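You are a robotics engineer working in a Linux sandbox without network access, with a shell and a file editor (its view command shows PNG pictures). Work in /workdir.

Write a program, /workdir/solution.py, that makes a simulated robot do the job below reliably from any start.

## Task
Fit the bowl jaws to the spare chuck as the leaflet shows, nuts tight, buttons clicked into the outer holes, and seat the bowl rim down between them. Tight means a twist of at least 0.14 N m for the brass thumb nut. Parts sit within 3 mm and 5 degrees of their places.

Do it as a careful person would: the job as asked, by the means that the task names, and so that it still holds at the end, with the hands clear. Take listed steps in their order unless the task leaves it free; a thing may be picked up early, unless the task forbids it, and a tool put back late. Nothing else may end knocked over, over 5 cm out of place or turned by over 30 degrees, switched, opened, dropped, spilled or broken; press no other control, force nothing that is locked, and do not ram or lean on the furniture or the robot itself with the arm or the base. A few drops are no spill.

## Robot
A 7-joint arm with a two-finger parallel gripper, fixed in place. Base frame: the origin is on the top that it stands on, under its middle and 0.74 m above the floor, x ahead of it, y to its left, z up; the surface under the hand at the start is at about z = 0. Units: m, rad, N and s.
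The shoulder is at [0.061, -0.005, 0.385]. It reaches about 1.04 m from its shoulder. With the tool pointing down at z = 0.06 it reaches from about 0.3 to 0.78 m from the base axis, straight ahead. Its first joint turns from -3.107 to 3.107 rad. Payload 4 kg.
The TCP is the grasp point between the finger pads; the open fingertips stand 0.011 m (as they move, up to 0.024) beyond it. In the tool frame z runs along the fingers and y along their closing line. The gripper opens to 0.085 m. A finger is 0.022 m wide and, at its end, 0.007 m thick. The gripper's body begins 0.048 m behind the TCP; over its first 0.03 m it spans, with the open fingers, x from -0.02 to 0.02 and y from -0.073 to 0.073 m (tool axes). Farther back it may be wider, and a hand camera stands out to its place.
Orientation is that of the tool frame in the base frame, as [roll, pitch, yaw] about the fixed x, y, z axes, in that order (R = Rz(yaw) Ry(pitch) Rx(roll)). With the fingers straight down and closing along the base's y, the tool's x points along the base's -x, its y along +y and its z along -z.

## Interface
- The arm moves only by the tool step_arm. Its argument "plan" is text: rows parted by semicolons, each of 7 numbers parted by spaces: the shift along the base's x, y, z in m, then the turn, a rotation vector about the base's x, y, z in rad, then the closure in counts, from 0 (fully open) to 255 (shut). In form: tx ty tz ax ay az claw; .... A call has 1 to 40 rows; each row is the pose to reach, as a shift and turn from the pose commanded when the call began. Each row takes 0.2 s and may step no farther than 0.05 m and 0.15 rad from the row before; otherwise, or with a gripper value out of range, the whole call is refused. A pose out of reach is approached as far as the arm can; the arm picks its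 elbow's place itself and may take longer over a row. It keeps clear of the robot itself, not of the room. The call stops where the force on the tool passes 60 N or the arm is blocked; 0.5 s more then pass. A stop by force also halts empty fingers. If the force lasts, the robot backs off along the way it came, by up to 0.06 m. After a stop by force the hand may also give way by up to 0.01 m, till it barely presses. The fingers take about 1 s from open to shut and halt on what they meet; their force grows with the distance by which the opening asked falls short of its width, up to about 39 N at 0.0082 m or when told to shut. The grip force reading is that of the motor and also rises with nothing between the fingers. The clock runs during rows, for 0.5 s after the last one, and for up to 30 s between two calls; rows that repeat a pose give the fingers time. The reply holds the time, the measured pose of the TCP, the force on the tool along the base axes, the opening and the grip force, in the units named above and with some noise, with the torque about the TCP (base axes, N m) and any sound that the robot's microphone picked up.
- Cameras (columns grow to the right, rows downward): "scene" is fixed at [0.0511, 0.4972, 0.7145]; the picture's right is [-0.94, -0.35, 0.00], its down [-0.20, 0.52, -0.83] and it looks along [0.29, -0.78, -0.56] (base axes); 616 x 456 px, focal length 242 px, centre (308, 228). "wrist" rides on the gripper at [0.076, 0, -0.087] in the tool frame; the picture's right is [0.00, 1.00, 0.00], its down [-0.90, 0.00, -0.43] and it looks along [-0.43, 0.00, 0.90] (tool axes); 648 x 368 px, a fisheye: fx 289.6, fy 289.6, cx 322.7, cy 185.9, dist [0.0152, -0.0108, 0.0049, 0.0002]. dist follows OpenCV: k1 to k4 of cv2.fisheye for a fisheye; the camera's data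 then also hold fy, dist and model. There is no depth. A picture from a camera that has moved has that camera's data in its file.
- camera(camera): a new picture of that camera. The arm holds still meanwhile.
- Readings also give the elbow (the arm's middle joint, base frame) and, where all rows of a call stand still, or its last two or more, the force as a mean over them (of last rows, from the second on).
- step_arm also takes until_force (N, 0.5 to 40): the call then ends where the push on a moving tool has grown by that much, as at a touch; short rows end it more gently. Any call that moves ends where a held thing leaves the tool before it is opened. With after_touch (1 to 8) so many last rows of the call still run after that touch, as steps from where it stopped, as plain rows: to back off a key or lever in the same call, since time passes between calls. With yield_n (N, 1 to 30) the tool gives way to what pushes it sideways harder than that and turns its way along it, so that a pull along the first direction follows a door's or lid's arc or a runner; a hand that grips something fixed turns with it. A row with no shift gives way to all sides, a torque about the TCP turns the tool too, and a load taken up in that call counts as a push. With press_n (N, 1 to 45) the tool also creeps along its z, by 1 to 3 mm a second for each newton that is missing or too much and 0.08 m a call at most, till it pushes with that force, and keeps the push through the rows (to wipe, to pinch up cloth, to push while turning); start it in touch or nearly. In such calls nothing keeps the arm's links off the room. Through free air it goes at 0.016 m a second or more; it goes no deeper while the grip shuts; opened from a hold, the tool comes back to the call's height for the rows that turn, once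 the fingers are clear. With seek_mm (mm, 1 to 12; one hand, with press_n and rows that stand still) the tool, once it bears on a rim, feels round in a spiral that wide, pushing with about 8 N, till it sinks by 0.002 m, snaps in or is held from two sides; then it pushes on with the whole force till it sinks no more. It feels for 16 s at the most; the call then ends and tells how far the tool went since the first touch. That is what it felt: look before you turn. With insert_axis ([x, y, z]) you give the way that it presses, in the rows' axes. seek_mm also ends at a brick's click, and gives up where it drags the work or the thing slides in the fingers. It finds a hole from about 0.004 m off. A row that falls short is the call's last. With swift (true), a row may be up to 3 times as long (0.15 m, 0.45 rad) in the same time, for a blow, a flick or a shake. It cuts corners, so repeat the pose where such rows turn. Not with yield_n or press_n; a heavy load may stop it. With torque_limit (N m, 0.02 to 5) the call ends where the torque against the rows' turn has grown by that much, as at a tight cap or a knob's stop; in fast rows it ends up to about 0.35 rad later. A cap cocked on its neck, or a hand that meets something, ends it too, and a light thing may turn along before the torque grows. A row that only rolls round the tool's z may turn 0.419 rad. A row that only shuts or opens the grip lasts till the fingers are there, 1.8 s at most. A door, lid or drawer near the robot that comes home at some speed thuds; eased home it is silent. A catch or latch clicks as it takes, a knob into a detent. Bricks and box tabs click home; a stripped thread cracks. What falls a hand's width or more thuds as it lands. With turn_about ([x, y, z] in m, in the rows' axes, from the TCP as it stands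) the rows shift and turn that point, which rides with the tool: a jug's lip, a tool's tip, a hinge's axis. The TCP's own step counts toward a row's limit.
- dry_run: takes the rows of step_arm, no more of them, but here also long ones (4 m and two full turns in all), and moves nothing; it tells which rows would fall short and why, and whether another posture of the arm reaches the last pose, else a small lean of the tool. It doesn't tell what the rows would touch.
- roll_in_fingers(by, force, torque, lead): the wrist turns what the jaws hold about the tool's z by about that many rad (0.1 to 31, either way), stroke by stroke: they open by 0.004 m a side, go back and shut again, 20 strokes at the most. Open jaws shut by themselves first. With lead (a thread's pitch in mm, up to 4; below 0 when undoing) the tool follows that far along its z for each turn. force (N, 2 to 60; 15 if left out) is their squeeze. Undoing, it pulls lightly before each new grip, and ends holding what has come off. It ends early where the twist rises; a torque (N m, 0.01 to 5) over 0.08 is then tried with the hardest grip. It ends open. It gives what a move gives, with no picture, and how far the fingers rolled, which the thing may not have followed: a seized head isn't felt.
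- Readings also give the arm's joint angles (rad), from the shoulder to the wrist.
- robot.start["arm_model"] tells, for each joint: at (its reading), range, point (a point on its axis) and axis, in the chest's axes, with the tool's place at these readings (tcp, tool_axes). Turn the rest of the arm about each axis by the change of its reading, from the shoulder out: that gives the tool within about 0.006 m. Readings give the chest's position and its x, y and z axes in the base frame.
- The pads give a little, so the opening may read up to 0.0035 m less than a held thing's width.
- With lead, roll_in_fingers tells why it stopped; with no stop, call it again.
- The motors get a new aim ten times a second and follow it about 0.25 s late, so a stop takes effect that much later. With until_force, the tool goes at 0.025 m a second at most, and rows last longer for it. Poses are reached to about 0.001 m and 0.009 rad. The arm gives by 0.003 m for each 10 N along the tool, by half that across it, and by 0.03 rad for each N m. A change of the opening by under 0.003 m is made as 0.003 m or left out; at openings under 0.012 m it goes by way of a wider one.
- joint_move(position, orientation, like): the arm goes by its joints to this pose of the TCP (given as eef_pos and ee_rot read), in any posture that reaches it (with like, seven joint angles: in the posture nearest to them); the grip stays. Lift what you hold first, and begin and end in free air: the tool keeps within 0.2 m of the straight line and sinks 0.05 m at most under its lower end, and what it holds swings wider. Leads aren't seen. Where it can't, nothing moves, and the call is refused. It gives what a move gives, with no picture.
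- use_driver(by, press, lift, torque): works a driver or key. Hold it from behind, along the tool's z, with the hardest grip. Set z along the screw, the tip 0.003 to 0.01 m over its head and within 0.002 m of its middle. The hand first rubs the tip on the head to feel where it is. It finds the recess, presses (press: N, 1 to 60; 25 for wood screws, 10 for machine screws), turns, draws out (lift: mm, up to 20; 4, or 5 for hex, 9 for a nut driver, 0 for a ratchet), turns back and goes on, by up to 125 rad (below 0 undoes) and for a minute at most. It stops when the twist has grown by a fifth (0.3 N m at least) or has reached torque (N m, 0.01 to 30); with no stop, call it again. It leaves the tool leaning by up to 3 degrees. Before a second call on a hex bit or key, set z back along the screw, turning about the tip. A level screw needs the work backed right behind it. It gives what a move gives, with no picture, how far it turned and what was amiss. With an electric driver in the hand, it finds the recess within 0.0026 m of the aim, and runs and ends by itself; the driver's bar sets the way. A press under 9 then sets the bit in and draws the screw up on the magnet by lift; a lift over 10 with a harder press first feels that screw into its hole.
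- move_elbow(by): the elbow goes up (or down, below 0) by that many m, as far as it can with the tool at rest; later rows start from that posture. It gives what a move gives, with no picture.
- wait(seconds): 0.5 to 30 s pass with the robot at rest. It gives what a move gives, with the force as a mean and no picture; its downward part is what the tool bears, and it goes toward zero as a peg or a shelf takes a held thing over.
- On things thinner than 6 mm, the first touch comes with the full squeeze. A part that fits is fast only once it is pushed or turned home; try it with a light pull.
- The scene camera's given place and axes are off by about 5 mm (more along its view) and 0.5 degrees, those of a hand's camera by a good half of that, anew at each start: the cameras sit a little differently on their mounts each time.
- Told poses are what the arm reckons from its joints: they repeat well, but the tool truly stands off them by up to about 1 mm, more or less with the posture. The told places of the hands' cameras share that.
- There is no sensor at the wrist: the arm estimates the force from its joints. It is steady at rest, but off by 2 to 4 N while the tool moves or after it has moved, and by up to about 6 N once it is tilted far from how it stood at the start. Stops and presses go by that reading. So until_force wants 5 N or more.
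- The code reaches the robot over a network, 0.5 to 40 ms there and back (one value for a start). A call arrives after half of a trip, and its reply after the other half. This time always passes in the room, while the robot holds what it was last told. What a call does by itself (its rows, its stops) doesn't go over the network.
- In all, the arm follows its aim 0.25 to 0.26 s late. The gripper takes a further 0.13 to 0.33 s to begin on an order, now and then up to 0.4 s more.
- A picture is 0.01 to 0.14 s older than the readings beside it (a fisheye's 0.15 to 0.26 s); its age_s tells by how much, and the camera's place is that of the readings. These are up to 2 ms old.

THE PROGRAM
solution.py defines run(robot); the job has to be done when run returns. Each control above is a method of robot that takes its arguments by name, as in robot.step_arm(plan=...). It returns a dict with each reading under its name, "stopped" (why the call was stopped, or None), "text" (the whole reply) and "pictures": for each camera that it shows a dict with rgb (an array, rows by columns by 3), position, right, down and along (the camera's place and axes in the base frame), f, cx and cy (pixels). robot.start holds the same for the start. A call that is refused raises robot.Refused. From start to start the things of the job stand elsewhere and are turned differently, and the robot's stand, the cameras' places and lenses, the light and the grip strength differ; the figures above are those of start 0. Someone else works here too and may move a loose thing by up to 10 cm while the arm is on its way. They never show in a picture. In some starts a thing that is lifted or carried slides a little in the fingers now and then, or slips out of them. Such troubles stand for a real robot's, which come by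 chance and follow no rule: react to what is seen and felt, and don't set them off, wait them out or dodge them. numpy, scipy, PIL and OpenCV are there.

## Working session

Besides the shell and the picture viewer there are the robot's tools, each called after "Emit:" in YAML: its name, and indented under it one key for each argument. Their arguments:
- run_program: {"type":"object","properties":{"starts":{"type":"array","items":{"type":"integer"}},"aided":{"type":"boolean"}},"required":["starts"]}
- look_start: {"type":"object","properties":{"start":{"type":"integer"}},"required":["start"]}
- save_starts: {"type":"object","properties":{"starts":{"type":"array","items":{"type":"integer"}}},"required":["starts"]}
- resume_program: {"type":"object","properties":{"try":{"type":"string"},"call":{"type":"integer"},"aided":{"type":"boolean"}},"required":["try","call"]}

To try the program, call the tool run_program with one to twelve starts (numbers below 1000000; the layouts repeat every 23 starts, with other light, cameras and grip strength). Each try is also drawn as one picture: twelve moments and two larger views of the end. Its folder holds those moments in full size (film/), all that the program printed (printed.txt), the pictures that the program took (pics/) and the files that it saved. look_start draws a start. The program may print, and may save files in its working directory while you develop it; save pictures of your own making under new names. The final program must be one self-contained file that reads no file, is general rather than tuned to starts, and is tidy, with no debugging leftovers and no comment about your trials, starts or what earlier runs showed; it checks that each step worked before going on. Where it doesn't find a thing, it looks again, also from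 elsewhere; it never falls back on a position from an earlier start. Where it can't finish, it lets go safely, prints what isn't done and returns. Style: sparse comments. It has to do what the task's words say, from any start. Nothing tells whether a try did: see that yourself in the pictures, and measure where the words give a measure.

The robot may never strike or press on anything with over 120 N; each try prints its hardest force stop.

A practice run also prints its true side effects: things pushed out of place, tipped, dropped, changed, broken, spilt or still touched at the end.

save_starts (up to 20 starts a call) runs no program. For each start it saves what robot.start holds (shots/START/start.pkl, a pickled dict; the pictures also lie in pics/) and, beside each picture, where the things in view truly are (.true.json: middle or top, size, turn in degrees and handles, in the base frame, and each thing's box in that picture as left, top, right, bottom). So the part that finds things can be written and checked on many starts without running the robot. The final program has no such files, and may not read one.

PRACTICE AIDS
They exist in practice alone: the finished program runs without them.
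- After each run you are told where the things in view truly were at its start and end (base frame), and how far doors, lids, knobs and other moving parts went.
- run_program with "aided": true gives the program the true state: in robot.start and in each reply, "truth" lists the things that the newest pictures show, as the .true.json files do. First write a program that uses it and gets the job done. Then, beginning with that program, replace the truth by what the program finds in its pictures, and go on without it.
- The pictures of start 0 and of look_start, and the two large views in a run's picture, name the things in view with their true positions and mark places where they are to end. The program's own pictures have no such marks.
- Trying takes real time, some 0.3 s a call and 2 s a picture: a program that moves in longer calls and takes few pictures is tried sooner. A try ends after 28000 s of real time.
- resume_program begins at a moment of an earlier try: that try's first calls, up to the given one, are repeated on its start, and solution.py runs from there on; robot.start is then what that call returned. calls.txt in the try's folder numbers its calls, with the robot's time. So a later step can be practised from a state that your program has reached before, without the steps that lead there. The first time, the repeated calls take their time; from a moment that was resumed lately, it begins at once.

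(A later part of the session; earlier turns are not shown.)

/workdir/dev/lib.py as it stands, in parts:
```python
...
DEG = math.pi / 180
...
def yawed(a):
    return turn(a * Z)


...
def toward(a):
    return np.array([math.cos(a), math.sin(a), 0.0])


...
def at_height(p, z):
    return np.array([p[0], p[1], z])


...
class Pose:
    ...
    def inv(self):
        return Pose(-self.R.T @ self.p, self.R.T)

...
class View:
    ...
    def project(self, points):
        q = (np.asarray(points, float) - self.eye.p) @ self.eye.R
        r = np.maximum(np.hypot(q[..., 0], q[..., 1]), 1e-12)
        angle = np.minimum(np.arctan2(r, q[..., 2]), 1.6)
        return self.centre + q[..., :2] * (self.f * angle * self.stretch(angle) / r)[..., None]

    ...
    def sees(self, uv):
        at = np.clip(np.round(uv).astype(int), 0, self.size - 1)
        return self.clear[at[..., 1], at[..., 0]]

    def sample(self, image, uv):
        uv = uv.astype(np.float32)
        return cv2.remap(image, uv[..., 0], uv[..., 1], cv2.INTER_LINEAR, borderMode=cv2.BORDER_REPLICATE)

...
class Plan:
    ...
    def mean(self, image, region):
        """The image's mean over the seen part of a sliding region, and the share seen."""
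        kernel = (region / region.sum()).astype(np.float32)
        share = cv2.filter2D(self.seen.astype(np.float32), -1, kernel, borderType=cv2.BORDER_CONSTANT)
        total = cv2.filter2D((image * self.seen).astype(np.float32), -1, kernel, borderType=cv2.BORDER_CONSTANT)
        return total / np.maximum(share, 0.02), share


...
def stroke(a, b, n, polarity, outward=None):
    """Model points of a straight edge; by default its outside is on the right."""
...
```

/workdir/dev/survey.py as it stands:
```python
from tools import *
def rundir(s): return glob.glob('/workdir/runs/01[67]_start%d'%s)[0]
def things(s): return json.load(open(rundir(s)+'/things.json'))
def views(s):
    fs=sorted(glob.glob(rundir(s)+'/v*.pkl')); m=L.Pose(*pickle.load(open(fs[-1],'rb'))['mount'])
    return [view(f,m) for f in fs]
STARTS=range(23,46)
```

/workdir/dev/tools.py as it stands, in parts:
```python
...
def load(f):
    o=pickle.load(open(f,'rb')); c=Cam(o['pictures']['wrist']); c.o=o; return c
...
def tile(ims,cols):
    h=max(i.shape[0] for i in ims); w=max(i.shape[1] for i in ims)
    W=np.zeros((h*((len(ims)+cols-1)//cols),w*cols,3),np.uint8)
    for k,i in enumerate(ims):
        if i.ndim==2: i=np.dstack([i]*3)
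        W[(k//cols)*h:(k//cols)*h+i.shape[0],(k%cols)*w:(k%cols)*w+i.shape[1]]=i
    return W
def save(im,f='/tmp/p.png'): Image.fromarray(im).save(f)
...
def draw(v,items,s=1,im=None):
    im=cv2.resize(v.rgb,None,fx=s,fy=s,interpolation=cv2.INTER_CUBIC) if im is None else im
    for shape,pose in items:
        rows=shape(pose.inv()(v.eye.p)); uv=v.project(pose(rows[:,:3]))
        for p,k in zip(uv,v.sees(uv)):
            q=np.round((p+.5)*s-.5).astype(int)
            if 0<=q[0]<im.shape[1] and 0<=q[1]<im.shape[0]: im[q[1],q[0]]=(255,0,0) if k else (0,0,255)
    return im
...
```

```bash
cd /workdir/dev; cat ex4.py expick.py ex5.py ex7.py s1.py s2.py; ls /workdir /workdir/runs | head -80
```

```text
def run(robot):
    arm = Arm(robot)
    chuck = calibrate(arm)
    seats = [chuck @ Pose(DECK_Z * Z, yawed(k * math.pi / 2)) for k in range(4)]
    for guess in ([0.584, -0.26, 0.028], [0.623, -0.167, 0.028]):
        side = -45 * DEG
        arm.shift(0.04 * Z)
        arm.swing(Pose(np.array(guess) + 0.15 * Z, hand_axes(side)))
        hs = [0.08, 0.04, 0.04]
        while hs:
            h = hs.pop(0)
            arm.move(Pose(np.array(guess) + h * Z - 0.01 * toward(side), hand_axes(side)), rest=2)
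            v = arm.look()
            fit = min(find_plates(v, guess, 0.2), key=lambda f: apart(f.pose(PLATE_MID), guess), default=None)
            if fit is None or (h < 0.1 and apart(fit.pose(PLATE_MID), guess) > 0.02):
                print('lost')
                hs = [0.18, 0.08, 0.04, 0.04]
                continue
            plate = fit.pose
            guess = plate(PLATE_MID)
            print('plate', fit.match, fit.count, plate(PLATE_MID), turn_of(plate.R))
            side = heading(plate.R[:, 0]) - math.pi
        grasp = Pose(at_height(plate(PLATE_MID), BOARD_Z + 0.0015 + tip_length(0.0585)), hand_axes(side))
        arm.grip(0.072)
        arm.move(grasp.shifted(0.02 * Z), grasp, step=0.01)
        held = arm.pose.inv() @ plate
        print('expected', held(PLATE_MID))
        arm.grip(0)
        held, v = inhand(arm, held)
        arm.shift(0.03 * Z, step=0.01, rest=2)
        held, v = inhand(arm, held)
        arm.move(Pose(at_height(arm.aim.p, 0.17), arm.aim.R))
        seat = min(seats, key=lambda s: norm(turn_of((s @ held.inv()).R @ arm.pose.R.T)))
        seats.remove(seat)
        goal = seat @ held.inv()
        arm.swing(goal.shifted(0.06 * Z))
        arm.move(goal.shifted(0.027 * Z), step=0.01, rest=2)
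        held, v = inhand(arm, held)
        goal = seat @ held.inv()
        print('miss', v.tool.p - goal.p, turn_of(v.tool.R @ goal.R.T))
        arm.shift(at_height(goal.p - v.tool.p, 0), rest=2)
        held, v = inhand(arm, held)
        goal = seat @ held.inv()
        print('miss', v.tool.p - goal.p, turn_of(v.tool.R @ goal.R.T))
        arm.shift(-0.031 * Z, step=0.002, until_force=6, rest=0)
        print('down', arm.pose.p - goal.p, arm.stopped, arm.force)
        held, v = inhand(arm, held)
        if arm.pose.p[2] - goal.p[2] > 0.002:
            return
        arm.grip(0.068)
        arm.shift(0.04 * Z, step=0.01, rest=2)
        fit = Fit([arm.look()], plate_shape, seat, [0.01, 0.01, 0.01, 0.1, 0.1, 0.1])
        d = seat.inv() @ fit.pose
        print('seated', fit.match, fit.count, d.p, turn_of(d.R), seat(HOLES))
        arm.grip(0.085)


def pick(arm, guess, side, shape, tipz, width):
    guess = np.array(guess)
    arm.swing(Pose(guess + 0.12 * Z, hand_axes(side)))
    arm.grip(width + 0.018)
    for h in (0.06, 0.04):
        arm.move(Pose(guess + h * Z, hand_axes(side)), rest=2)
        v = arm.look()
        f = Fit([v], shape, Pose(guess), [0.005, 0.005, 0, 0, 0, 0])
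        print('seen', f.match, f.count, f.pose.p)
        guess = f.pose.p
    arm.move(Pose(at_height(guess, tipz + tip_length(width)), hand_axes(side)), step=0.01, rest=2)
    held = arm.pose.inv() @ f.pose
    arm.grip(0)
    for k in range(2):
        v = arm.look()
        f = Fit([v], shape, v.tool @ held, [0.003, 0.003, 0.003, 0.05, 0.05, 0])
        held = v.tool.inv() @ f.pose
        print('held', f.match, f.count, held.p, f.pose.R[:, 2], arm.gap)
        if k == 0:
            arm.shift(0.02 * Z, step=0.005, rest=2)
    arm.move(Pose(at_height(arm.aim.p, 0.17), arm.aim.R))
    return held




def pick(arm, guess, side, shape, tipz, width):
    guess = np.array(guess)
    arm.swing(Pose(guess + 0.12 * Z, hand_axes(side)))
    arm.grip(width + 0.018)
    for h in (0.06, 0.04):
        arm.move(Pose(guess + h * Z, hand_axes(side)), rest=2)
        v = arm.look()
        f = Fit([v], shape, Pose(guess), [0.005, 0.005, 0, 0, 0, 0])
        print('seen', f.match, f.count, f.pose.p)
        guess = f.pose.p
    arm.move(Pose(at_height(guess, tipz + tip_length(width)), hand_axes(side)), step=0.01, rest=2)
    held = arm.pose.inv() @ f.pose
    arm.grip(0)
    for k in range(2):
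        v = arm.look()
        f = Fit([v], shape, v.tool @ held, [0.003, 0.003, 0.003, 0.05, 0.05, 0])
        held = v.tool.inv() @ f.pose
        print('held', f.match, f.count, held.p, f.pose.R[:, 2], arm.gap)
        if k == 0:
            arm.shift(0.02 * Z, step=0.005, rest=2)
    arm.move(Pose(at_height(arm.aim.p, 0.17), arm.aim.R))
    return held


def run(robot):
    arm = Arm(robot)
    arm.mount = Pose([0.0725, -0.0029, -0.0821], NOMINAL_MOUNT.R @ turn([0.0004, 0.0002, -0.0008]))
    chuck = Pose([0.5004, -0.0633, 0], yawed(0.864))
    seats = [chuck @ Pose(DECK_Z * Z, yawed(k * math.pi / 2)) for k in range(4)]
    seat = min(seats, key=lambda s: apart(s(HOLES[0]), [0.4789, -0.0884]))
    arm.shift(0.05 * Z)
    held = pick(arm, [0.696, -0.117, 0.032], -0.2, nut_shape, 0.021, 0.02)
    R = hand_axes(-0.2)
    goal = Pose(seat(HOLES[0]) + NUT_H * Z - R @ held.p, R)
    arm.swing(goal.shifted(0.05 * Z))
    arm.move(goal.shifted(0.017 * Z), step=0.01, rest=2)
    v = arm.look()
    print('miss', v.tool.p - goal.p)
    arm.shift(at_height(goal.p - v.tool.p, 0), rest=2)
    v = arm.look()
    print('miss', v.tool.p - goal.p)
    arm.shift(-0.012 * Z, step=0.001, until_force=5, rest=0)
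    print('down', arm.pose.p - goal.p, arm.stopped, arm.force)
    arm.look()
    for i in range(4):
        arm.read(robot.roll_in_fingers(by=31, lead=1.0, torque=0.2))
        print(arm.pose.p - goal.p, arm.text)
        arm.look()
        if 'twist' in arm.text or arm.stopped:
            break


def tr(robot, arm):
    arm.look()
    return [(t['centre'], t['tilt'], t['foot_top_z']) for t in robot.truth if 'button' in t['name'] and t['centre'][2] > 0.04]


def extra(arm):
    return [l for l in arm.text.split('\n') if not l.startswith(('time', 'eef', 'ee_', 'mean', 'moment', 'joint', 'elbow', 'chest', 'truth'))]


def run(robot):
    arm = Arm(robot)
    arm.claw = 160
    arm.mount = Pose([0.0725, -0.0029, -0.0821], NOMINAL_MOUNT.R @ turn([0.0004, 0.0002, -0.0008]))
    chuck = Pose([0.5004, -0.0633, 0], yawed(0.864))
    seats = [chuck @ Pose(DECK_Z * Z, yawed(k * math.pi / 2)) for k in range(4)]
    seat = min(seats, key=lambda s: apart(s(HOLES[0]), [0.4789, -0.0884]))
    arm.shift(0.06 * Z)
    for hole, guess in ((4, [0.455, 0.091, 0.034]), (5, [0.422, 0.129, 0.034])):
        held = pick(arm, guess, 0.3, button_shape, 0.022, 0.016)
        held.p[2] = tip_length(0.016) - 0.012
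        R = hand_axes(0.3)
        goal = Pose(seat(HOLES[hole]) + BUTTON_H * Z - R @ held.p, R)
        arm.swing(goal.shifted(0.05 * Z))
        arm.move(goal.shifted(0.014 * Z), step=0.01, rest=2)
        v = arm.look()
        print('miss', v.tool.p - goal.p)
        arm.shift(at_height(goal.p - v.tool.p, 0), rest=2)
        v = arm.look()
        print('miss', v.tool.p - goal.p)
        arm.shift(-0.016 * Z, step=0.001, until_force=5, rest=0)
        print('down', arm.pose.p - goal.p, extra(arm), tr(robot, arm))
        if hole == 4:
            for i in range(10):
                arm.shift(-0.001 * Z, rest=2)
                print('push', arm.pose.p - goal.p, extra(arm), tr(robot, arm))
                if arm.force[2] > 25:
                    break
        else:
            arm.send([arm.aim] * 12, press_n=25)
            print('press', arm.pose.p - goal.p, extra(arm), tr(robot, arm))
        for i in range(3):
            arm.shift(0.001 * Z, rest=2)
            print('pull', arm.pose.p - goal.p, extra(arm), tr(robot, arm))
        arm.grip(0.03)
        arm.shift(0.05 * Z, rest=2)
        print(tr(robot, arm))
from survey import *
out={}
for s in STARTS:
    T=things(s); vs=views(s)
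    g={t['name']:t for t in T}
    ch=np.array(g['spare chuck']['centre'])
    jb=g.get('jaw board'); lf=g.get('bowl jaws leaflet'); bb=g.get('button board')
    y0=(jb or bb or lf or {'yaw':135})['yaw']
    R=L.yawed(y0*L.DEG)
    rel=lambda t: None if t is None else (np.round((np.array(t['centre'])-ch)@R,3)[:2].tolist(),t['yaw']-y0)
    print(s%23,'jb',rel(jb),'bb',rel(bb),'leaf',rel(lf),lf and lf['size'])
    for t in T:
        if 'plate' in t['name']:
            best=None
            for v in vs[-7:]:
                for f in L.find_plates(v,t['centre'],0.1):
                    if L.apart(f.pose(L.PLATE_MID),t['centre'])<0.02 and (best is None or f.match*f.count>best.match*best.count): best=f
            if best is None: print('   MISSED',t); continue
            out.setdefault(s,[]).append((best.pose.p,best.pose.R,t['tilt']))
    out['jb',s]=jb; out['lf',s]=lf; out['bb',s]=bb; out['chuck',s]=ch
pickle.dump(out,open('plates.pkl','wb'))
from survey import *
from lib import *
D=pickle.load(open('plates.pkl','rb'))
kin=Kinematics(pickle.load(open('../shots/0/start.pkl','rb')))
for s in STARTS:
    for p,R,tilt in D[s]:
        P=Pose(p,R); m=P(PLATE_MID); az=kin.azimuth(m); loc=yawed(az).T
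        ok=[]
        for a in range(-55,56,5):
            t=P(PLATE_MID-0.005*Z); z=R@turn(a*DEG*Y)@(-Z)
            pose=Pose(t-z*0.016,np.c_[cross(R[:,1],z),R[:,1],z])
            if kin.in_span(pose): ok.append(a)
        low=P(np.vstack([PLATE_CORNERS,[0,PLATE_OUT,0]])-PLATE_T*Z)[:,2]*1000
        best=min(ok,key=abs) if ok else None
        if best!=0 or tilt>2:
            print(s%23,'r %.2f'%apart(m,kin.shoulder),'tilt',tilt,'n(rad,tan)',(loc@R[:,2])[:2].round(2),'y hd %d'%(wrap(heading(R[:,1])-az)/DEG),'low',low.round(0),'lean',best, 'tool tilt %d'%(math.acos((R@turn(best*DEG*Y))[2,2])/DEG) if ok else '')
/workdir:
__pycache__
dev
pics
runs
shots
showtruth.py
solution.py
start0

/workdir/runs:
002_start1
004_start0
005_start0
006_start0
008_start0
009_start0
010_start0
011_start0
012_start0
013_start0
014_start0
015_start0
016_start23
016_start24
016_start25
016_start26
016_start27
016_start28
016_start29
016_start30
016_start31
016_start32
016_start33
016_start34
017_start35
017_start36
017_start37
017_start38
017_start39
017_start40
017_start41
017_start42
017_start43
017_start44
017_start45
```

```bash
cd /workdir/dev; cat > q.py <<'E'
from survey import *
ims=[]
for s in (23,28,32,35,40,45):
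    vs=views(s); print(s,len(vs),[tuple(v.eye.p.round(2)) for v in vs][:1], [round(v.eye.p[2],2) for v in vs])
    k=[i for i,v in enumerate(vs) if abs(v.eye.p[2]-0.38)<0.01]
    ims+= [vs[i].rgb for i in k[:2]]
save(tile(ims,3))
for t in things(23): print(t)
E
python3 q.py; python3 s2.py
```

```text
23 14 [(np.float64(0.38), np.float64(0.02), np.float64(0.43))] [np.float64(0.43), np.float64(0.46), np.float64(0.46), np.float64(0.46), np.float64(0.45), np.float64(0.31), np.float64(0.24), np.float64(0.24), np.float64(0.24), np.float64(0.24), np.float64(0.38), np.float64(0.38), np.float64(0.27), np.float64(0.27)]
28 16 [(np.float64(0.26), np.float64(0.31), np.float64(0.39))] [np.float64(0.39), np.float64(0.46), np.float64(0.46), np.float64(0.46), np.float64(0.44), np.float64(0.31), np.float64(0.24), np.float64(0.24), np.float64(0.24), np.float64(0.24), np.float64(0.38), np.float64(0.38), np.float64(0.27), np.float64(0.27), np.float64(0.27), np.float64(0.27)]
32 14 [(np.float64(0.39), np.float64(-0.01), np.float64(0.45))] [np.float64(0.45), np.float64(0.46), np.float64(0.46), np.float64(0.46), np.float64(0.44), np.float64(0.3), np.float64(0.24), np.float64(0.23), np.float64(0.23), np.float64(0.24), np.float64(0.38), np.float64(0.38), np.float64(0.27), np.float64(0.27)]
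35 11 [(np.float64(0.45), np.float64(-0.14), np.float64(0.36))] [np.float64(0.36), np.float64(0.44), np.float64(0.31), np.float64(0.24), np.float64(0.24), np.float64(0.24), np.float64(0.24), np.float64(0.38), np.float64(0.38), np.float64(0.27), np.float64(0.27)]
40 13 [(np.float64(0.46), np.float64(-0.05), np.float64(0.47))] [np.float64(0.47), np.float64(0.45), np.float64(0.31), np.float64(0.24), np.float64(0.24), np.float64(0.24), np.float64(0.24), np.float64(0.38), np.float64(0.38), np.float64(0.27), np.float64(0.27), np.float64(0.27), np.float64(0.27)]
45 11 [(np.float64(0.38), np.float64(0.14), np.float64(0.39))] [np.float64(0.39), np.float64(0.45), np.float64(0.31), np.float64(0.24), np.float64(0.24), np.float64(0.24), np.float64(0.24), np.float64(0.38), np.float64(0.38), np.float64(0.27), np.float64(0.27)]
{'name': 'spare chuck', 'centre': [0.5, -0.064, 0.051], 'size': [0.14, 0.14, 0.102], 'yaw': 139.0, 'tilt': 0, 'foot_top_z': [0.0, 0.102]}
{'name': 'jaw plate', 'centre': [0.751, -0.285, 0.023], 'size': [0.107, 0.059, 0.01], 'yaw': 135.0, 'tilt': 0, 'foot_top_z': [0.018, 0.028]}
{'name': 'jaw plate', 'centre': [0.623, -0.167, 0.023], 'size': [0.107, 0.059, 0.01], 'yaw': 126.0, 'tilt': 0, 'foot_top_z': [0.018, 0.028]}
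{'name': 'jaw plate', 'centre': [0.725, -0.415, 0.021], 'size': [0.107, 0.059, 0.01], 'yaw': 12.0, 'tilt': 29, 'foot_top_z': [-0.011, 0.052]}
{'name': 'jaw plate', 'centre': [0.584, -0.26, 0.023], 'size': [0.107, 0.059, 0.01], 'yaw': 135.0, 'tilt': 0, 'foot_top_z': [0.018, 0.028]}
{'name': 'turned bowl', 'centre': [0.285, 0.042, 0.046], 'size': [0.112, 0.112, 0.056], 'yaw': 131.0, 'tilt': 0, 'foot_top_z': [0.018, 0.074]}
{'name': 'rubber button', 'centre': [0.455, 0.091, 0.022], 'size': [0.016, 0.016, 0.025], 'yaw': 131.0, 'tilt': 0, 'foot_top_z': [0.009, 0.034]}
{'name': 'rubber button', 'centre': [0.422, 0.129, 0.022], 'size': [0.016, 0.016, 0.025], 'yaw': 131.0, 'tilt': 0, 'foot_top_z': [0.009, 0.034]}
{'name': 'rubber button', 'centre': [0.389, 0.166, 0.022], 'size': [0.016, 0.016, 0.025], 'yaw': 131.0, 'tilt': 0, 'foot_top_z': [0.009, 0.034]}
{'name': 'rubber button', 'centre': [0.357, 0.204, 0.022], 'size': [0.016, 0.016, 0.025], 'yaw': 131.0, 'tilt': 0, 'foot_top_z': [0.009, 0.034]}
{'name': 'rubber button', 'centre': [0.417, 0.058, 0.022], 'size': [0.016, 0.016, 0.025], 'yaw': 131.0, 'tilt': 0, 'foot_top_z': [0.009, 0.034]}
{'name': 'rubber button', 'centre': [0.385, 0.096, 0.022], 'size': [0.016, 0.016, 0.025], 'yaw': 131.0, 'tilt': 0, 'foot_top_z': [0.009, 0.034]}
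{'name': 'brass thumb nut', 'centre': [0.696, -0.117, 0.025], 'size': [0.021, 0.021, 0.014], 'yaw': 135.0, 'tilt': 0, 'foot_top_z': [0.018, 0.032]}
{'name': 'rubber button', 'centre': [0.352, 0.134, 0.022], 'size': [0.016, 0.016, 0.025], 'yaw': 131.0, 'tilt': 0, 'foot_top_z': [0.009, 0.034]}
{'name': 'rubber button', 'centre': [0.319, 0.171, 0.022], 'size': [0.016, 0.016, 0.025], 'yaw': 131.0, 'tilt': 0, 'foot_top_z': [0.009, 0.034]}
{'name': 'button board', 'centre': [0.33, 0.082, 0.009], 'size': [0.21, 0.26, 0.018], 'yaw': 131.0, 'tilt': 0, 'foot_top_z': [0.0, 0.018]}
{'name': 'brass thumb nut', 'centre': [0.824, -0.244, 0.025], 'size': [0.021, 0.021, 0.014], 'yaw': 135.0, 'tilt': 0, 'foot_top_z': [0.018, 0.032]}
{'name': 'brass thumb nut', 'centre': [0.781, -0.218, 0.025], 'size': [0.021, 0.021, 0.014], 'yaw': -97.0, 'tilt': 0, 'foot_top_z': [0.018, 0.032]}
{'name': 'brass thumb nut', 'centre': [0.739, -0.159, 0.025], 'size': [0.021, 0.021, 0.014], 'yaw': 135.0, 'tilt': 0, 'foot_top_z': [0.018, 0.032]}
{'name': 'bowl jaws leaflet', 'centre': [0.315, -0.273, 0.133], 'size': [0.42, 0.193, 0.265], 'yaw': 133.0, 'tilt': 0, 'foot_top_z': [0.0, 0.265]}
{'name': 'jaw board', 'centre': [0.689, -0.251, 0.013], 'size': [0.27, 0.26, 0.025], 'yaw': 135.0, 'tilt': 0, 'foot_top_z': [0.0, 0.025]}
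0 r 0.75 tilt 0 n(rad,tan) [0.01 0.03] y hd -112 low [17. 16. 16. 17. 17.] lean 5 tool tilt 5
0 r 0.79 tilt 29 n(rad,tan) [ 0.48 -0.1 ] y hd 126 low [35. 10.  0.  4. 28.] lean -55 tool tilt 41
1 r 0.68 tilt 15 n(rad,tan) [-0.05 -0.25] y hd -173 low [ 0. 12. 20. 27. 12.] lean 0 tool tilt 14
2 r 0.78 tilt 0 n(rad,tan) [-0. -0.] y hd -109 low [16. 16. 16. 16. 16.] lean 10 tool tilt 10
2 r 0.77 tilt 17 n(rad,tan) [-0.02 -0.28] y hd 68 low [15.  3. -0.  7. 17.] lean -10 tool tilt 16
3 r 0.71 tilt 15 n(rad,tan) [-0.05 -0.24] y hd -165 low [ 1. 13. 20. 24. 10.] lean 0 tool tilt 14
4 r 0.75 tilt 0 n(rad,tan) [ 0.01 -0.  ] y hd -112 low [17. 17. 18. 18. 18.] lean 5 tool tilt 4
5 r 0.29 tilt 17 n(rad,tan) [-0.   -0.28] y hd 3 low [31. 20. 11.  1. 17.] lean 0 tool tilt 16
5 r 0.14 tilt 29 n(rad,tan) [-0.45  0.16] y hd 25 low [ 2.  0. 10. 35. 26.] lean -35 tool tilt 57
6 r 0.73 tilt 0 n(rad,tan) [0.   0.01] y hd -111 low [16. 16. 16. 16. 16.] lean 5 tool tilt 4
6 r 0.74 tilt 0 n(rad,tan) [0.   0.01] y hd -70 low [17. 17. 17. 17. 17.] lean 5 tool tilt 4
7 r 0.74 tilt 0 n(rad,tan) [-0.01 -0.  ] y hd -119 low [17. 17. 17. 17. 17.] lean 5 tool tilt 5
7 r 0.72 tilt 19 n(rad,tan) [-0.08 -0.32] y hd -121 low [ 3. 18. 21. 13.  1.] lean 0 tool tilt 19
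8 r 0.75 tilt 0 n(rad,tan) [0.02 0.02] y hd -100 low [17. 17. 17. 18. 18.] lean 10 tool tilt 9
9 r 0.79 tilt 0 n(rad,tan) [-0.01 -0.01] y hd -109 low [17. 17. 16. 16. 16.] lean 15 tool tilt 15
9 r 0.84 tilt 23 n(rad,tan) [ 0.39 -0.07] y hd -134 low [ 0.  3. 14. 35. 22.] lean None 
11 r 0.75 tilt 0 n(rad,tan) [0.   0.01] y hd -112 low [17. 17. 16. 17. 17.] lean 5 tool tilt 5
12 r 0.83 tilt 15 n(rad,tan) [ 0.24 -0.09] y hd -99 low [ 1. 12. 20. 27. 13.] lean 35 tool tilt 20
13 r 0.78 tilt 0 n(rad,tan) [-0.02  0.01] y hd -107 low [18. 17. 17. 16. 17.] lean 10 tool tilt 10
13 r 0.80 tilt 0 n(rad,tan) [-0.  0.] y hd -33 low [17. 17. 17. 18. 18.] lean 35 tool tilt 34
14 r 0.78 tilt 0 n(rad,tan) [-0.02  0.  ] y hd -130 low [17. 17. 16. 15. 16.] lean 15 tool tilt 15
15 r 0.75 tilt 0 n(rad,tan) [-0.01 -0.01] y hd -112 low [17. 17. 17. 16. 16.] lean 5 tool tilt 5
15 r 0.78 tilt 30 n(rad,tan) [ 0.38 -0.35] y hd -55 low [ 7. 29. 32. 17.  1.] lean 50 tool tilt 51
16 r 0.69 tilt 20 n(rad,tan) [-0.07 -0.34] y hd -154 low [ 1. 19. 28. 29. 11.] lean 0 tool tilt 20
17 r 0.80 tilt 37 n(rad,tan) [ 0.57 -0.2 ] y hd -24 low [12. 35. 37. 16.  1.] lean None 
17 r 0.69 tilt 24 n(rad,tan) [-0.1  -0.39] y hd 121 low [ 2.  1. 10. 31. 23.] lean 0 tool tilt 23
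18 r 0.75 tilt 0 n(rad,tan) [0.   0.02] y hd -112 low [17. 16. 16. 16. 17.] lean 5 tool tilt 5
18 r 0.76 tilt 0 n(rad,tan) [0.   0.01] y hd 55 low [19. 19. 19. 19. 19.] lean -10 tool tilt 10
19 r 0.71 tilt 20 n(rad,tan) [ 0.33 -0.08] y hd -122 low [ 1.  8. 19. 35. 20.] lean 20 tool tilt 6
20 r 0.82 tilt 21 n(rad,tan) [ 0.33 -0.15] y hd 160 low [12. -0.  1. 15. 21.] lean None 
20 r 0.73 tilt 12 n(rad,tan) [-0.03 -0.2 ] y hd -15 low [21. 14.  8. -0. 10.] lean 5 tool tilt 16
21 r 0.76 tilt 0 n(rad,tan) [-0.01 -0.  ] y hd -100 low [17. 16. 16. 16. 16.] lean 5 tool tilt 5
21 r 0.73 tilt 0 n(rad,tan) [-0.01  0.01] y hd 38 low [17. 17. 18. 18. 18.] lean -5 tool tilt 5
22 r 0.78 tilt 0 n(rad,tan) [-0.01 -0.  ] y hd -118 low [18. 18. 18. 17. 17.] lean 15 tool tilt 15
22 r 0.77 tilt 34 n(rad,tan) [ 0.29 -0.48] y hd -73 low [ 7. 31. 35. 19.  1.] lean 35 tool tilt 42
```

View /tmp/p.png

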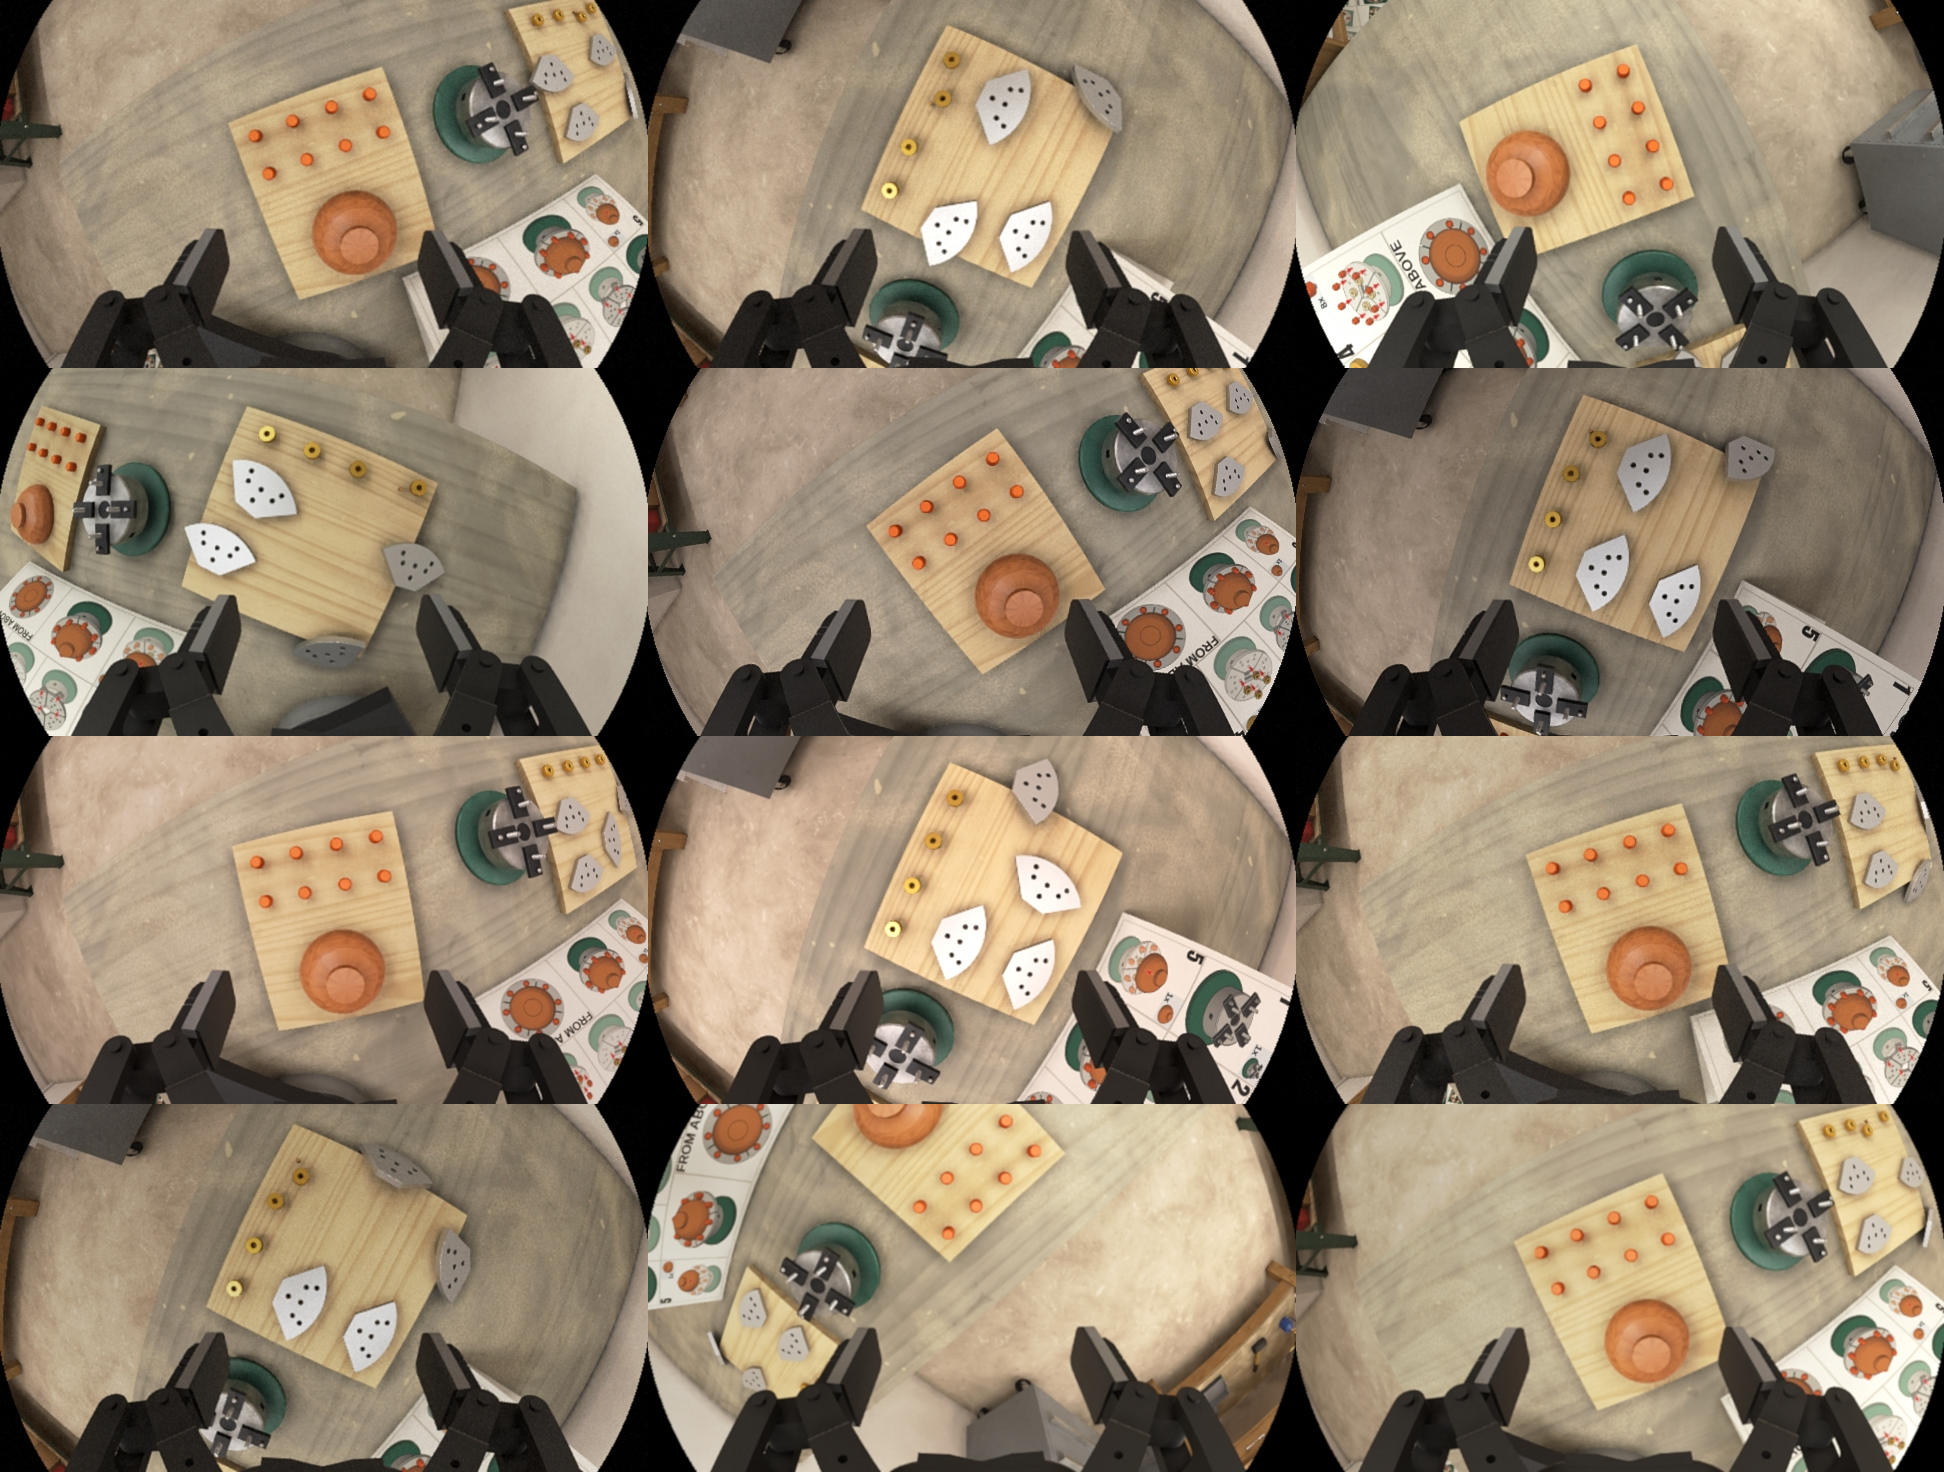

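```bash
cd /workdir/dev; cat > q.py <<'E'
from survey import *
from lib import *
def col(v,P):
    uv=v.project(np.array(P)); k=v.sees(uv)
    if k.sum()==0: return np.full(3,np.nan)
    c=np.log(v.sample(v.light,uv[k][None])[0]+0.004); m=np.median(c,0); return np.array([m.mean(),m[0]-m[1],m[1]-m[2]])
for s in STARTS:
    vs=views(s); T=things(s); g={t['name']:t for t in T}
    k=[i for i,v in enumerate(vs) if abs(v.eye.p[2]-0.38)<0.012]
    b,j=vs[k[0]],vs[k[1]]
    ch=np.array(g['spare chuck']['centre'])
    tab=col(b,[at_height(ch,0)+0.09*toward(a) for a in np.arange(0,6.28,.1)])
    bb=g.get('button board'); 
    top=lambda t:np.r_[t['centre'][:2],t['foot_top_z'][1]]
    wood=col(b,[Pose(top(bb),yawed(bb['yaw']*DEG))([x,y,0]) for x in (-.09,.09) for y in np.arange(-.1,.1,.01)]) if bb else tab*np.nan
    but=col(b,[top(t) for t in T if 'rubber' in t['name']])
    bowl=col(b,[top(g['turned bowl'])-0.02*Z+0.04*toward(a) for a in range(6)])
    nuts=[col(j,[top(t)+0.007*toward(a) for a in range(6)]) for t in T if 'nut' in t['name']]
    f=lambda c:'%5.2f %5.2f %5.2f'%tuple(c)
    print(s,'tab',f(tab),'|wood',f(wood-tab),'|but',f(but-tab),'|bowl',f(bowl-tab),'|nut',f(np.min(nuts,0)-tab),f(np.max(nuts,0)-tab))
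E
python3 q.py
```

```text
23 tab -1.27  0.19  0.33 |wood  0.42  0.11  0.37 |but -0.45  1.27  1.40 |bowl -0.68  0.97  0.81 |nut -0.62 -0.09  0.74  0.85  0.44  1.51
24 tab -1.36  0.18  0.25 |wood   nan   nan   nan |but -0.21  1.16  1.26 |bowl -0.52  0.98  0.78 |nut -0.53 -0.01  0.54  0.92  0.47  1.56
25 tab -1.39  0.08  0.21 |wood   nan   nan   nan |but -0.22  1.28  1.37 |bowl -0.48  0.91  0.75 |nut -0.74  0.03  0.86  0.81  0.50  1.60
26 tab -1.04  0.21  0.33 |wood   nan   nan   nan |but -0.24  0.98  1.15 |bowl -0.42  0.88  0.81 |nut -0.75 -0.15  0.37  0.77  0.50  1.66
27 tab -1.28  0.12  0.10 |wood   nan   nan   nan |but -0.44  1.34  1.48 |bowl -0.64  0.97  0.68 |nut -0.76  0.08  0.93  0.64  0.47  1.63
28 tab -1.26  0.13  0.36 |wood  0.66  0.10  0.32 |but -0.25  1.28  1.33 |bowl -0.32  0.93  0.78 |nut -0.82  0.05  0.95  0.53  0.47  1.52
29 tab -1.20  0.11  0.23 |wood   nan   nan   nan |but -0.42  1.22  1.27 |bowl -0.66  0.92  0.78 |nut -0.39 -0.10  0.51  0.95  0.46  1.55
30 tab -1.14  0.19  0.35 |wood  0.47  0.09  0.28 |but -0.07  0.94  0.83 |bowl   nan   nan   nan |nut   nan   nan   nan   nan   nan   nan
31 tab -1.02  0.18  0.30 |wood   nan   nan   nan |but -0.19  0.89  0.90 |bowl -0.47  0.81  0.78 |nut -0.46 -0.18  0.41  0.78  0.48  1.67
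32 tab -1.48  0.16  0.24 |wood   nan   nan   nan |but -0.37  1.48  1.55 |bowl -0.62  0.98  0.72 |nut -0.86  0.06  0.98  0.72  0.49  1.61
33 tab -1.54  0.15  0.27 |wood   nan   nan   nan |but -0.29  1.30  1.38 |bowl -0.61  1.00  0.79 |nut -0.46  0.02  0.79  1.07  0.48  1.62
34 tab -1.50  0.19  0.36 |wood   nan   nan   nan |but -0.26  1.14  1.20 |bowl -0.50  0.96  0.71 |nut -0.66  0.01  0.53  0.83  0.51  1.68
35 tab -1.24  0.28  0.31 |wood  0.44  0.07  0.35 |but -0.27  1.09  1.14 |bowl -0.57  0.90  0.76 |nut -0.29 -0.26  0.40  1.00  0.45  1.61
36 tab -1.56  0.08  0.26 |wood  0.64  0.24  0.36 |but -0.07  1.38  1.36 |bowl   nan   nan   nan |nut   nan   nan   nan   nan   nan   nan
37 tab -1.35  0.21  0.42 |wood   nan   nan   nan |but -0.14  1.01  1.00 |bowl -0.59  0.94  0.81 |nut -0.51 -0.07  0.46  0.94  0.46  1.60
38 tab -1.33  0.09  0.24 |wood   nan   nan   nan |but -0.38  1.37  1.45 |bowl -0.64  0.98  0.73 |nut -0.44  0.06  0.83  0.87  0.47  1.49
39 tab -1.96  0.12  0.24 |wood   nan   nan   nan |but -0.33  1.28  1.41 |bowl -0.35  0.89  0.74 |nut   nan   nan   nan   nan   nan   nan
40 tab -1.30  0.19  0.32 |wood   nan   nan   nan |but -0.28  1.15  1.23 |bowl -0.50  0.96  0.81 |nut -0.85 -0.03  0.54  0.64  0.49  1.64
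41 tab -1.54  0.12  0.24 |wood   nan   nan   nan |but -0.27  1.27  1.38 |bowl -0.58  0.98  0.79 |nut -0.43 -0.02  0.81  1.12  0.48  1.62
42 tab -1.85  0.21  0.34 |wood   nan   nan   nan |but -0.27  1.36  1.45 |bowl -0.47  0.96  0.78 |nut -0.43 -0.04  0.75  1.17  0.48  1.62
43 tab -1.86  0.09  0.23 |wood   nan   nan   nan |but -0.43  1.55  1.58 |bowl -0.65  0.91  0.71 |nut -0.61  0.14  1.15  0.78  0.48  1.56
44 tab -1.16  0.19  0.32 |wood   nan   nan   nan |but -0.22  1.13  1.19 |bowl -0.43  0.90  0.78 |nut -0.58 -0.11  0.45  0.86  0.45  1.59
45 tab -1.27  0.21  0.37 |wood   nan   nan   nan |but  0.15  0.87  0.82 |bowl -0.23  0.82  0.80 |nut   nan   nan   nan   nan   nan   nan
```

```bash
cd /workdir/dev; cat > q.py <<'E'
from survey import *
from lib import *
D=pickle.load(open('plates.pkl','rb'))
ims=[]
for s in STARTS:
    lf=D['lf',s]
    if lf is None: continue
    vs=views(s)
    k=[i for i,v in enumerate(vs) if abs(v.eye.p[2]-0.38)<0.012][0]
    v=vs[k-6]
    P=Pose(at_height(lf['centre'],0),yawed(lf['yaw']*DEG))
    print(s,lf['size'],P.inv()(D['chuck',s]).round(3),v.eye.p.round(2))
    c=np.array([[-.21,-.0965,0],[.21,-.0965,0],[.21,0,.265],[-.21,0,.265]])
    c2=c*[1,-1,1]
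    sh=lambda eye: np.vstack([stroke(q[i],q[(i+1)%4],30,0) for q in (c,c2) for i in range(4)])
    if len(ims)<9: ims.append(draw(v,[(sh,P)]))
save(tile(ims,3))
E
python3 q.py
```

```text
23 [0.42, 0.193, 0.265] [ 0.027 -0.278  0.051] [ 0.52 -0.07  0.45]
35 [0.42, 0.193, 0.265] [ 0.079 -0.309  0.051] [ 0.57 -0.06  0.44]
36 [0.42, 0.193, 0.265] [-0.043 -0.307  0.051] [ 0.51 -0.16  0.25]
44 [0.42, 0.193, 0.265] [-0.012 -0.288  0.051] [ 0.49 -0.18  0.45]
```

View /tmp/p.png

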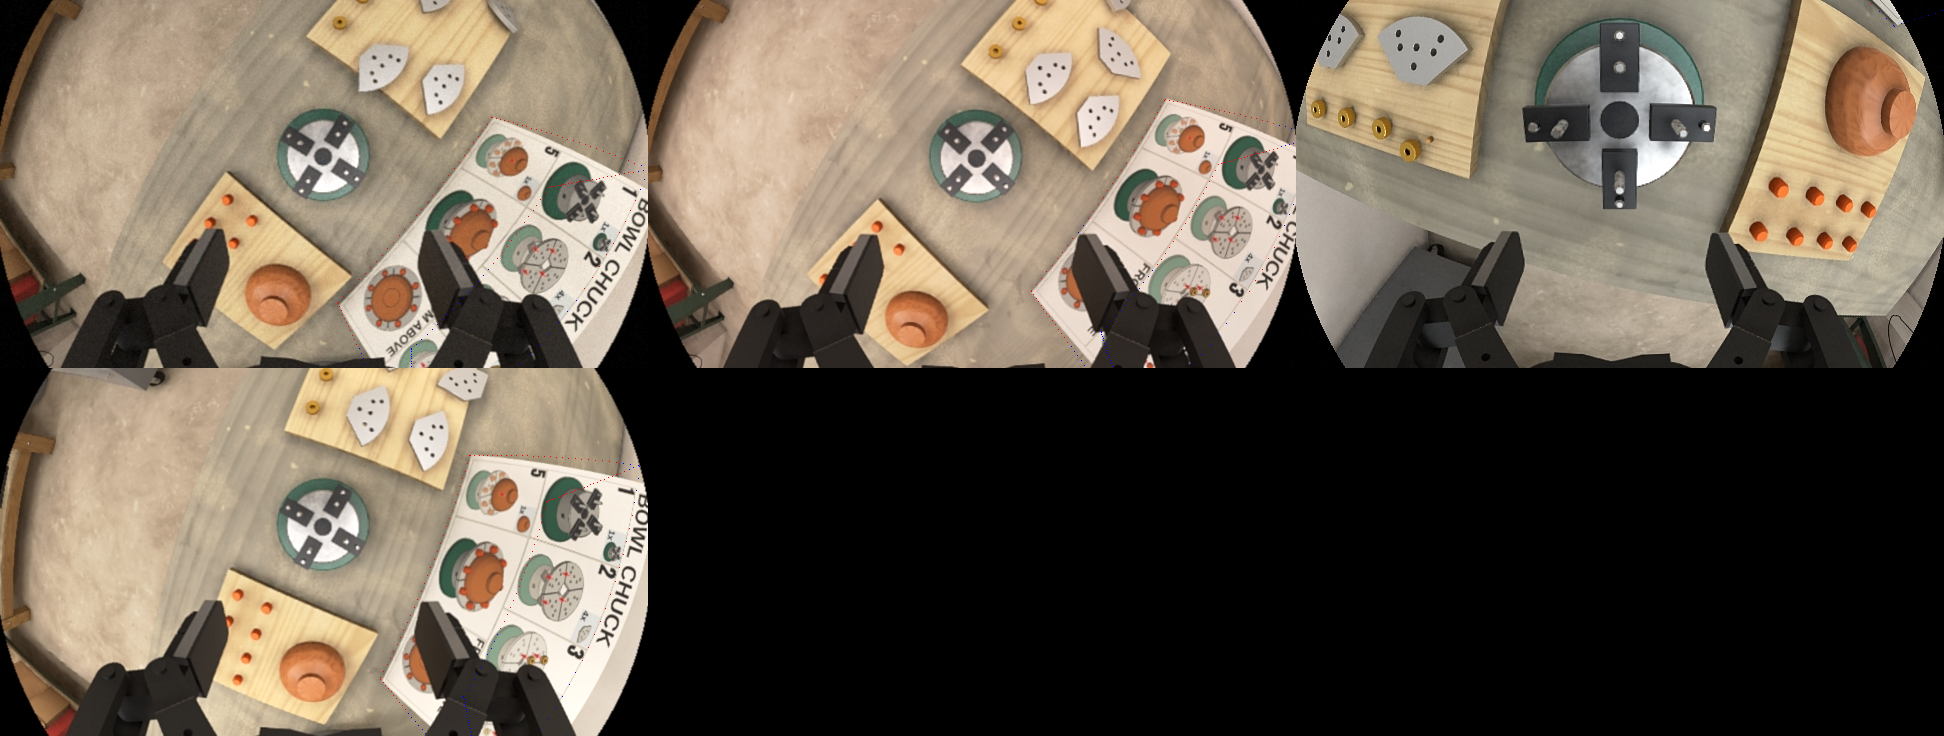

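```bash
cd /workdir/dev; cat > q.py <<'E'
from survey import *
from lib import *
D=pickle.load(open('plates.pkl','rb'))
ims=[]
for s in (23,35,44):
    lf=D['lf',s]
    vs=views(s)
    P=Pose(at_height(lf['centre'],0),yawed(lf['yaw']*DEG))
    for v in vs:
        uv=v.project(P([[0,0,.13]]))[0]
        if 100<uv[0]<560 and 20<uv[1]<300 and len(ims)<6:
            c=np.array([[-.21,-.0965,0],[.21,-.0965,0],[.21,.0965,.265],[-.21,.0965,.265]])
            sh=lambda eye: np.vstack([stroke(q[i],q[(i+1)%4],60,0) for q in (c,) for i in range(4)])
            ims.append(draw(v,[(sh,P)]))
import PIL.Image as I
ims.append(np.array(I.open('../start0/pics/000_scene.png').convert('RGB')))
save(tile(ims,3))
E
python3 q.py; ls ../runs/017_start40/film ../runs/016_start28/film
```

```text
../runs/016_start28/film:
00_0s.png
01_9s.png
02_21s.png
03_26s.png
04_33s.png
05_44s.png
06_50s.png
07_63s.png
08_72s.png
09_83s.png
10_114s.png
11_115s.png

../runs/017_start40/film:
00_0s.png
01_11s.png
02_21s.png
03_27s.png
04_32s.png
05_38s.png
06_38s.png
07_44s.png
08_50s.png
09_56s.png
10_62s.png
11_63s.png
```

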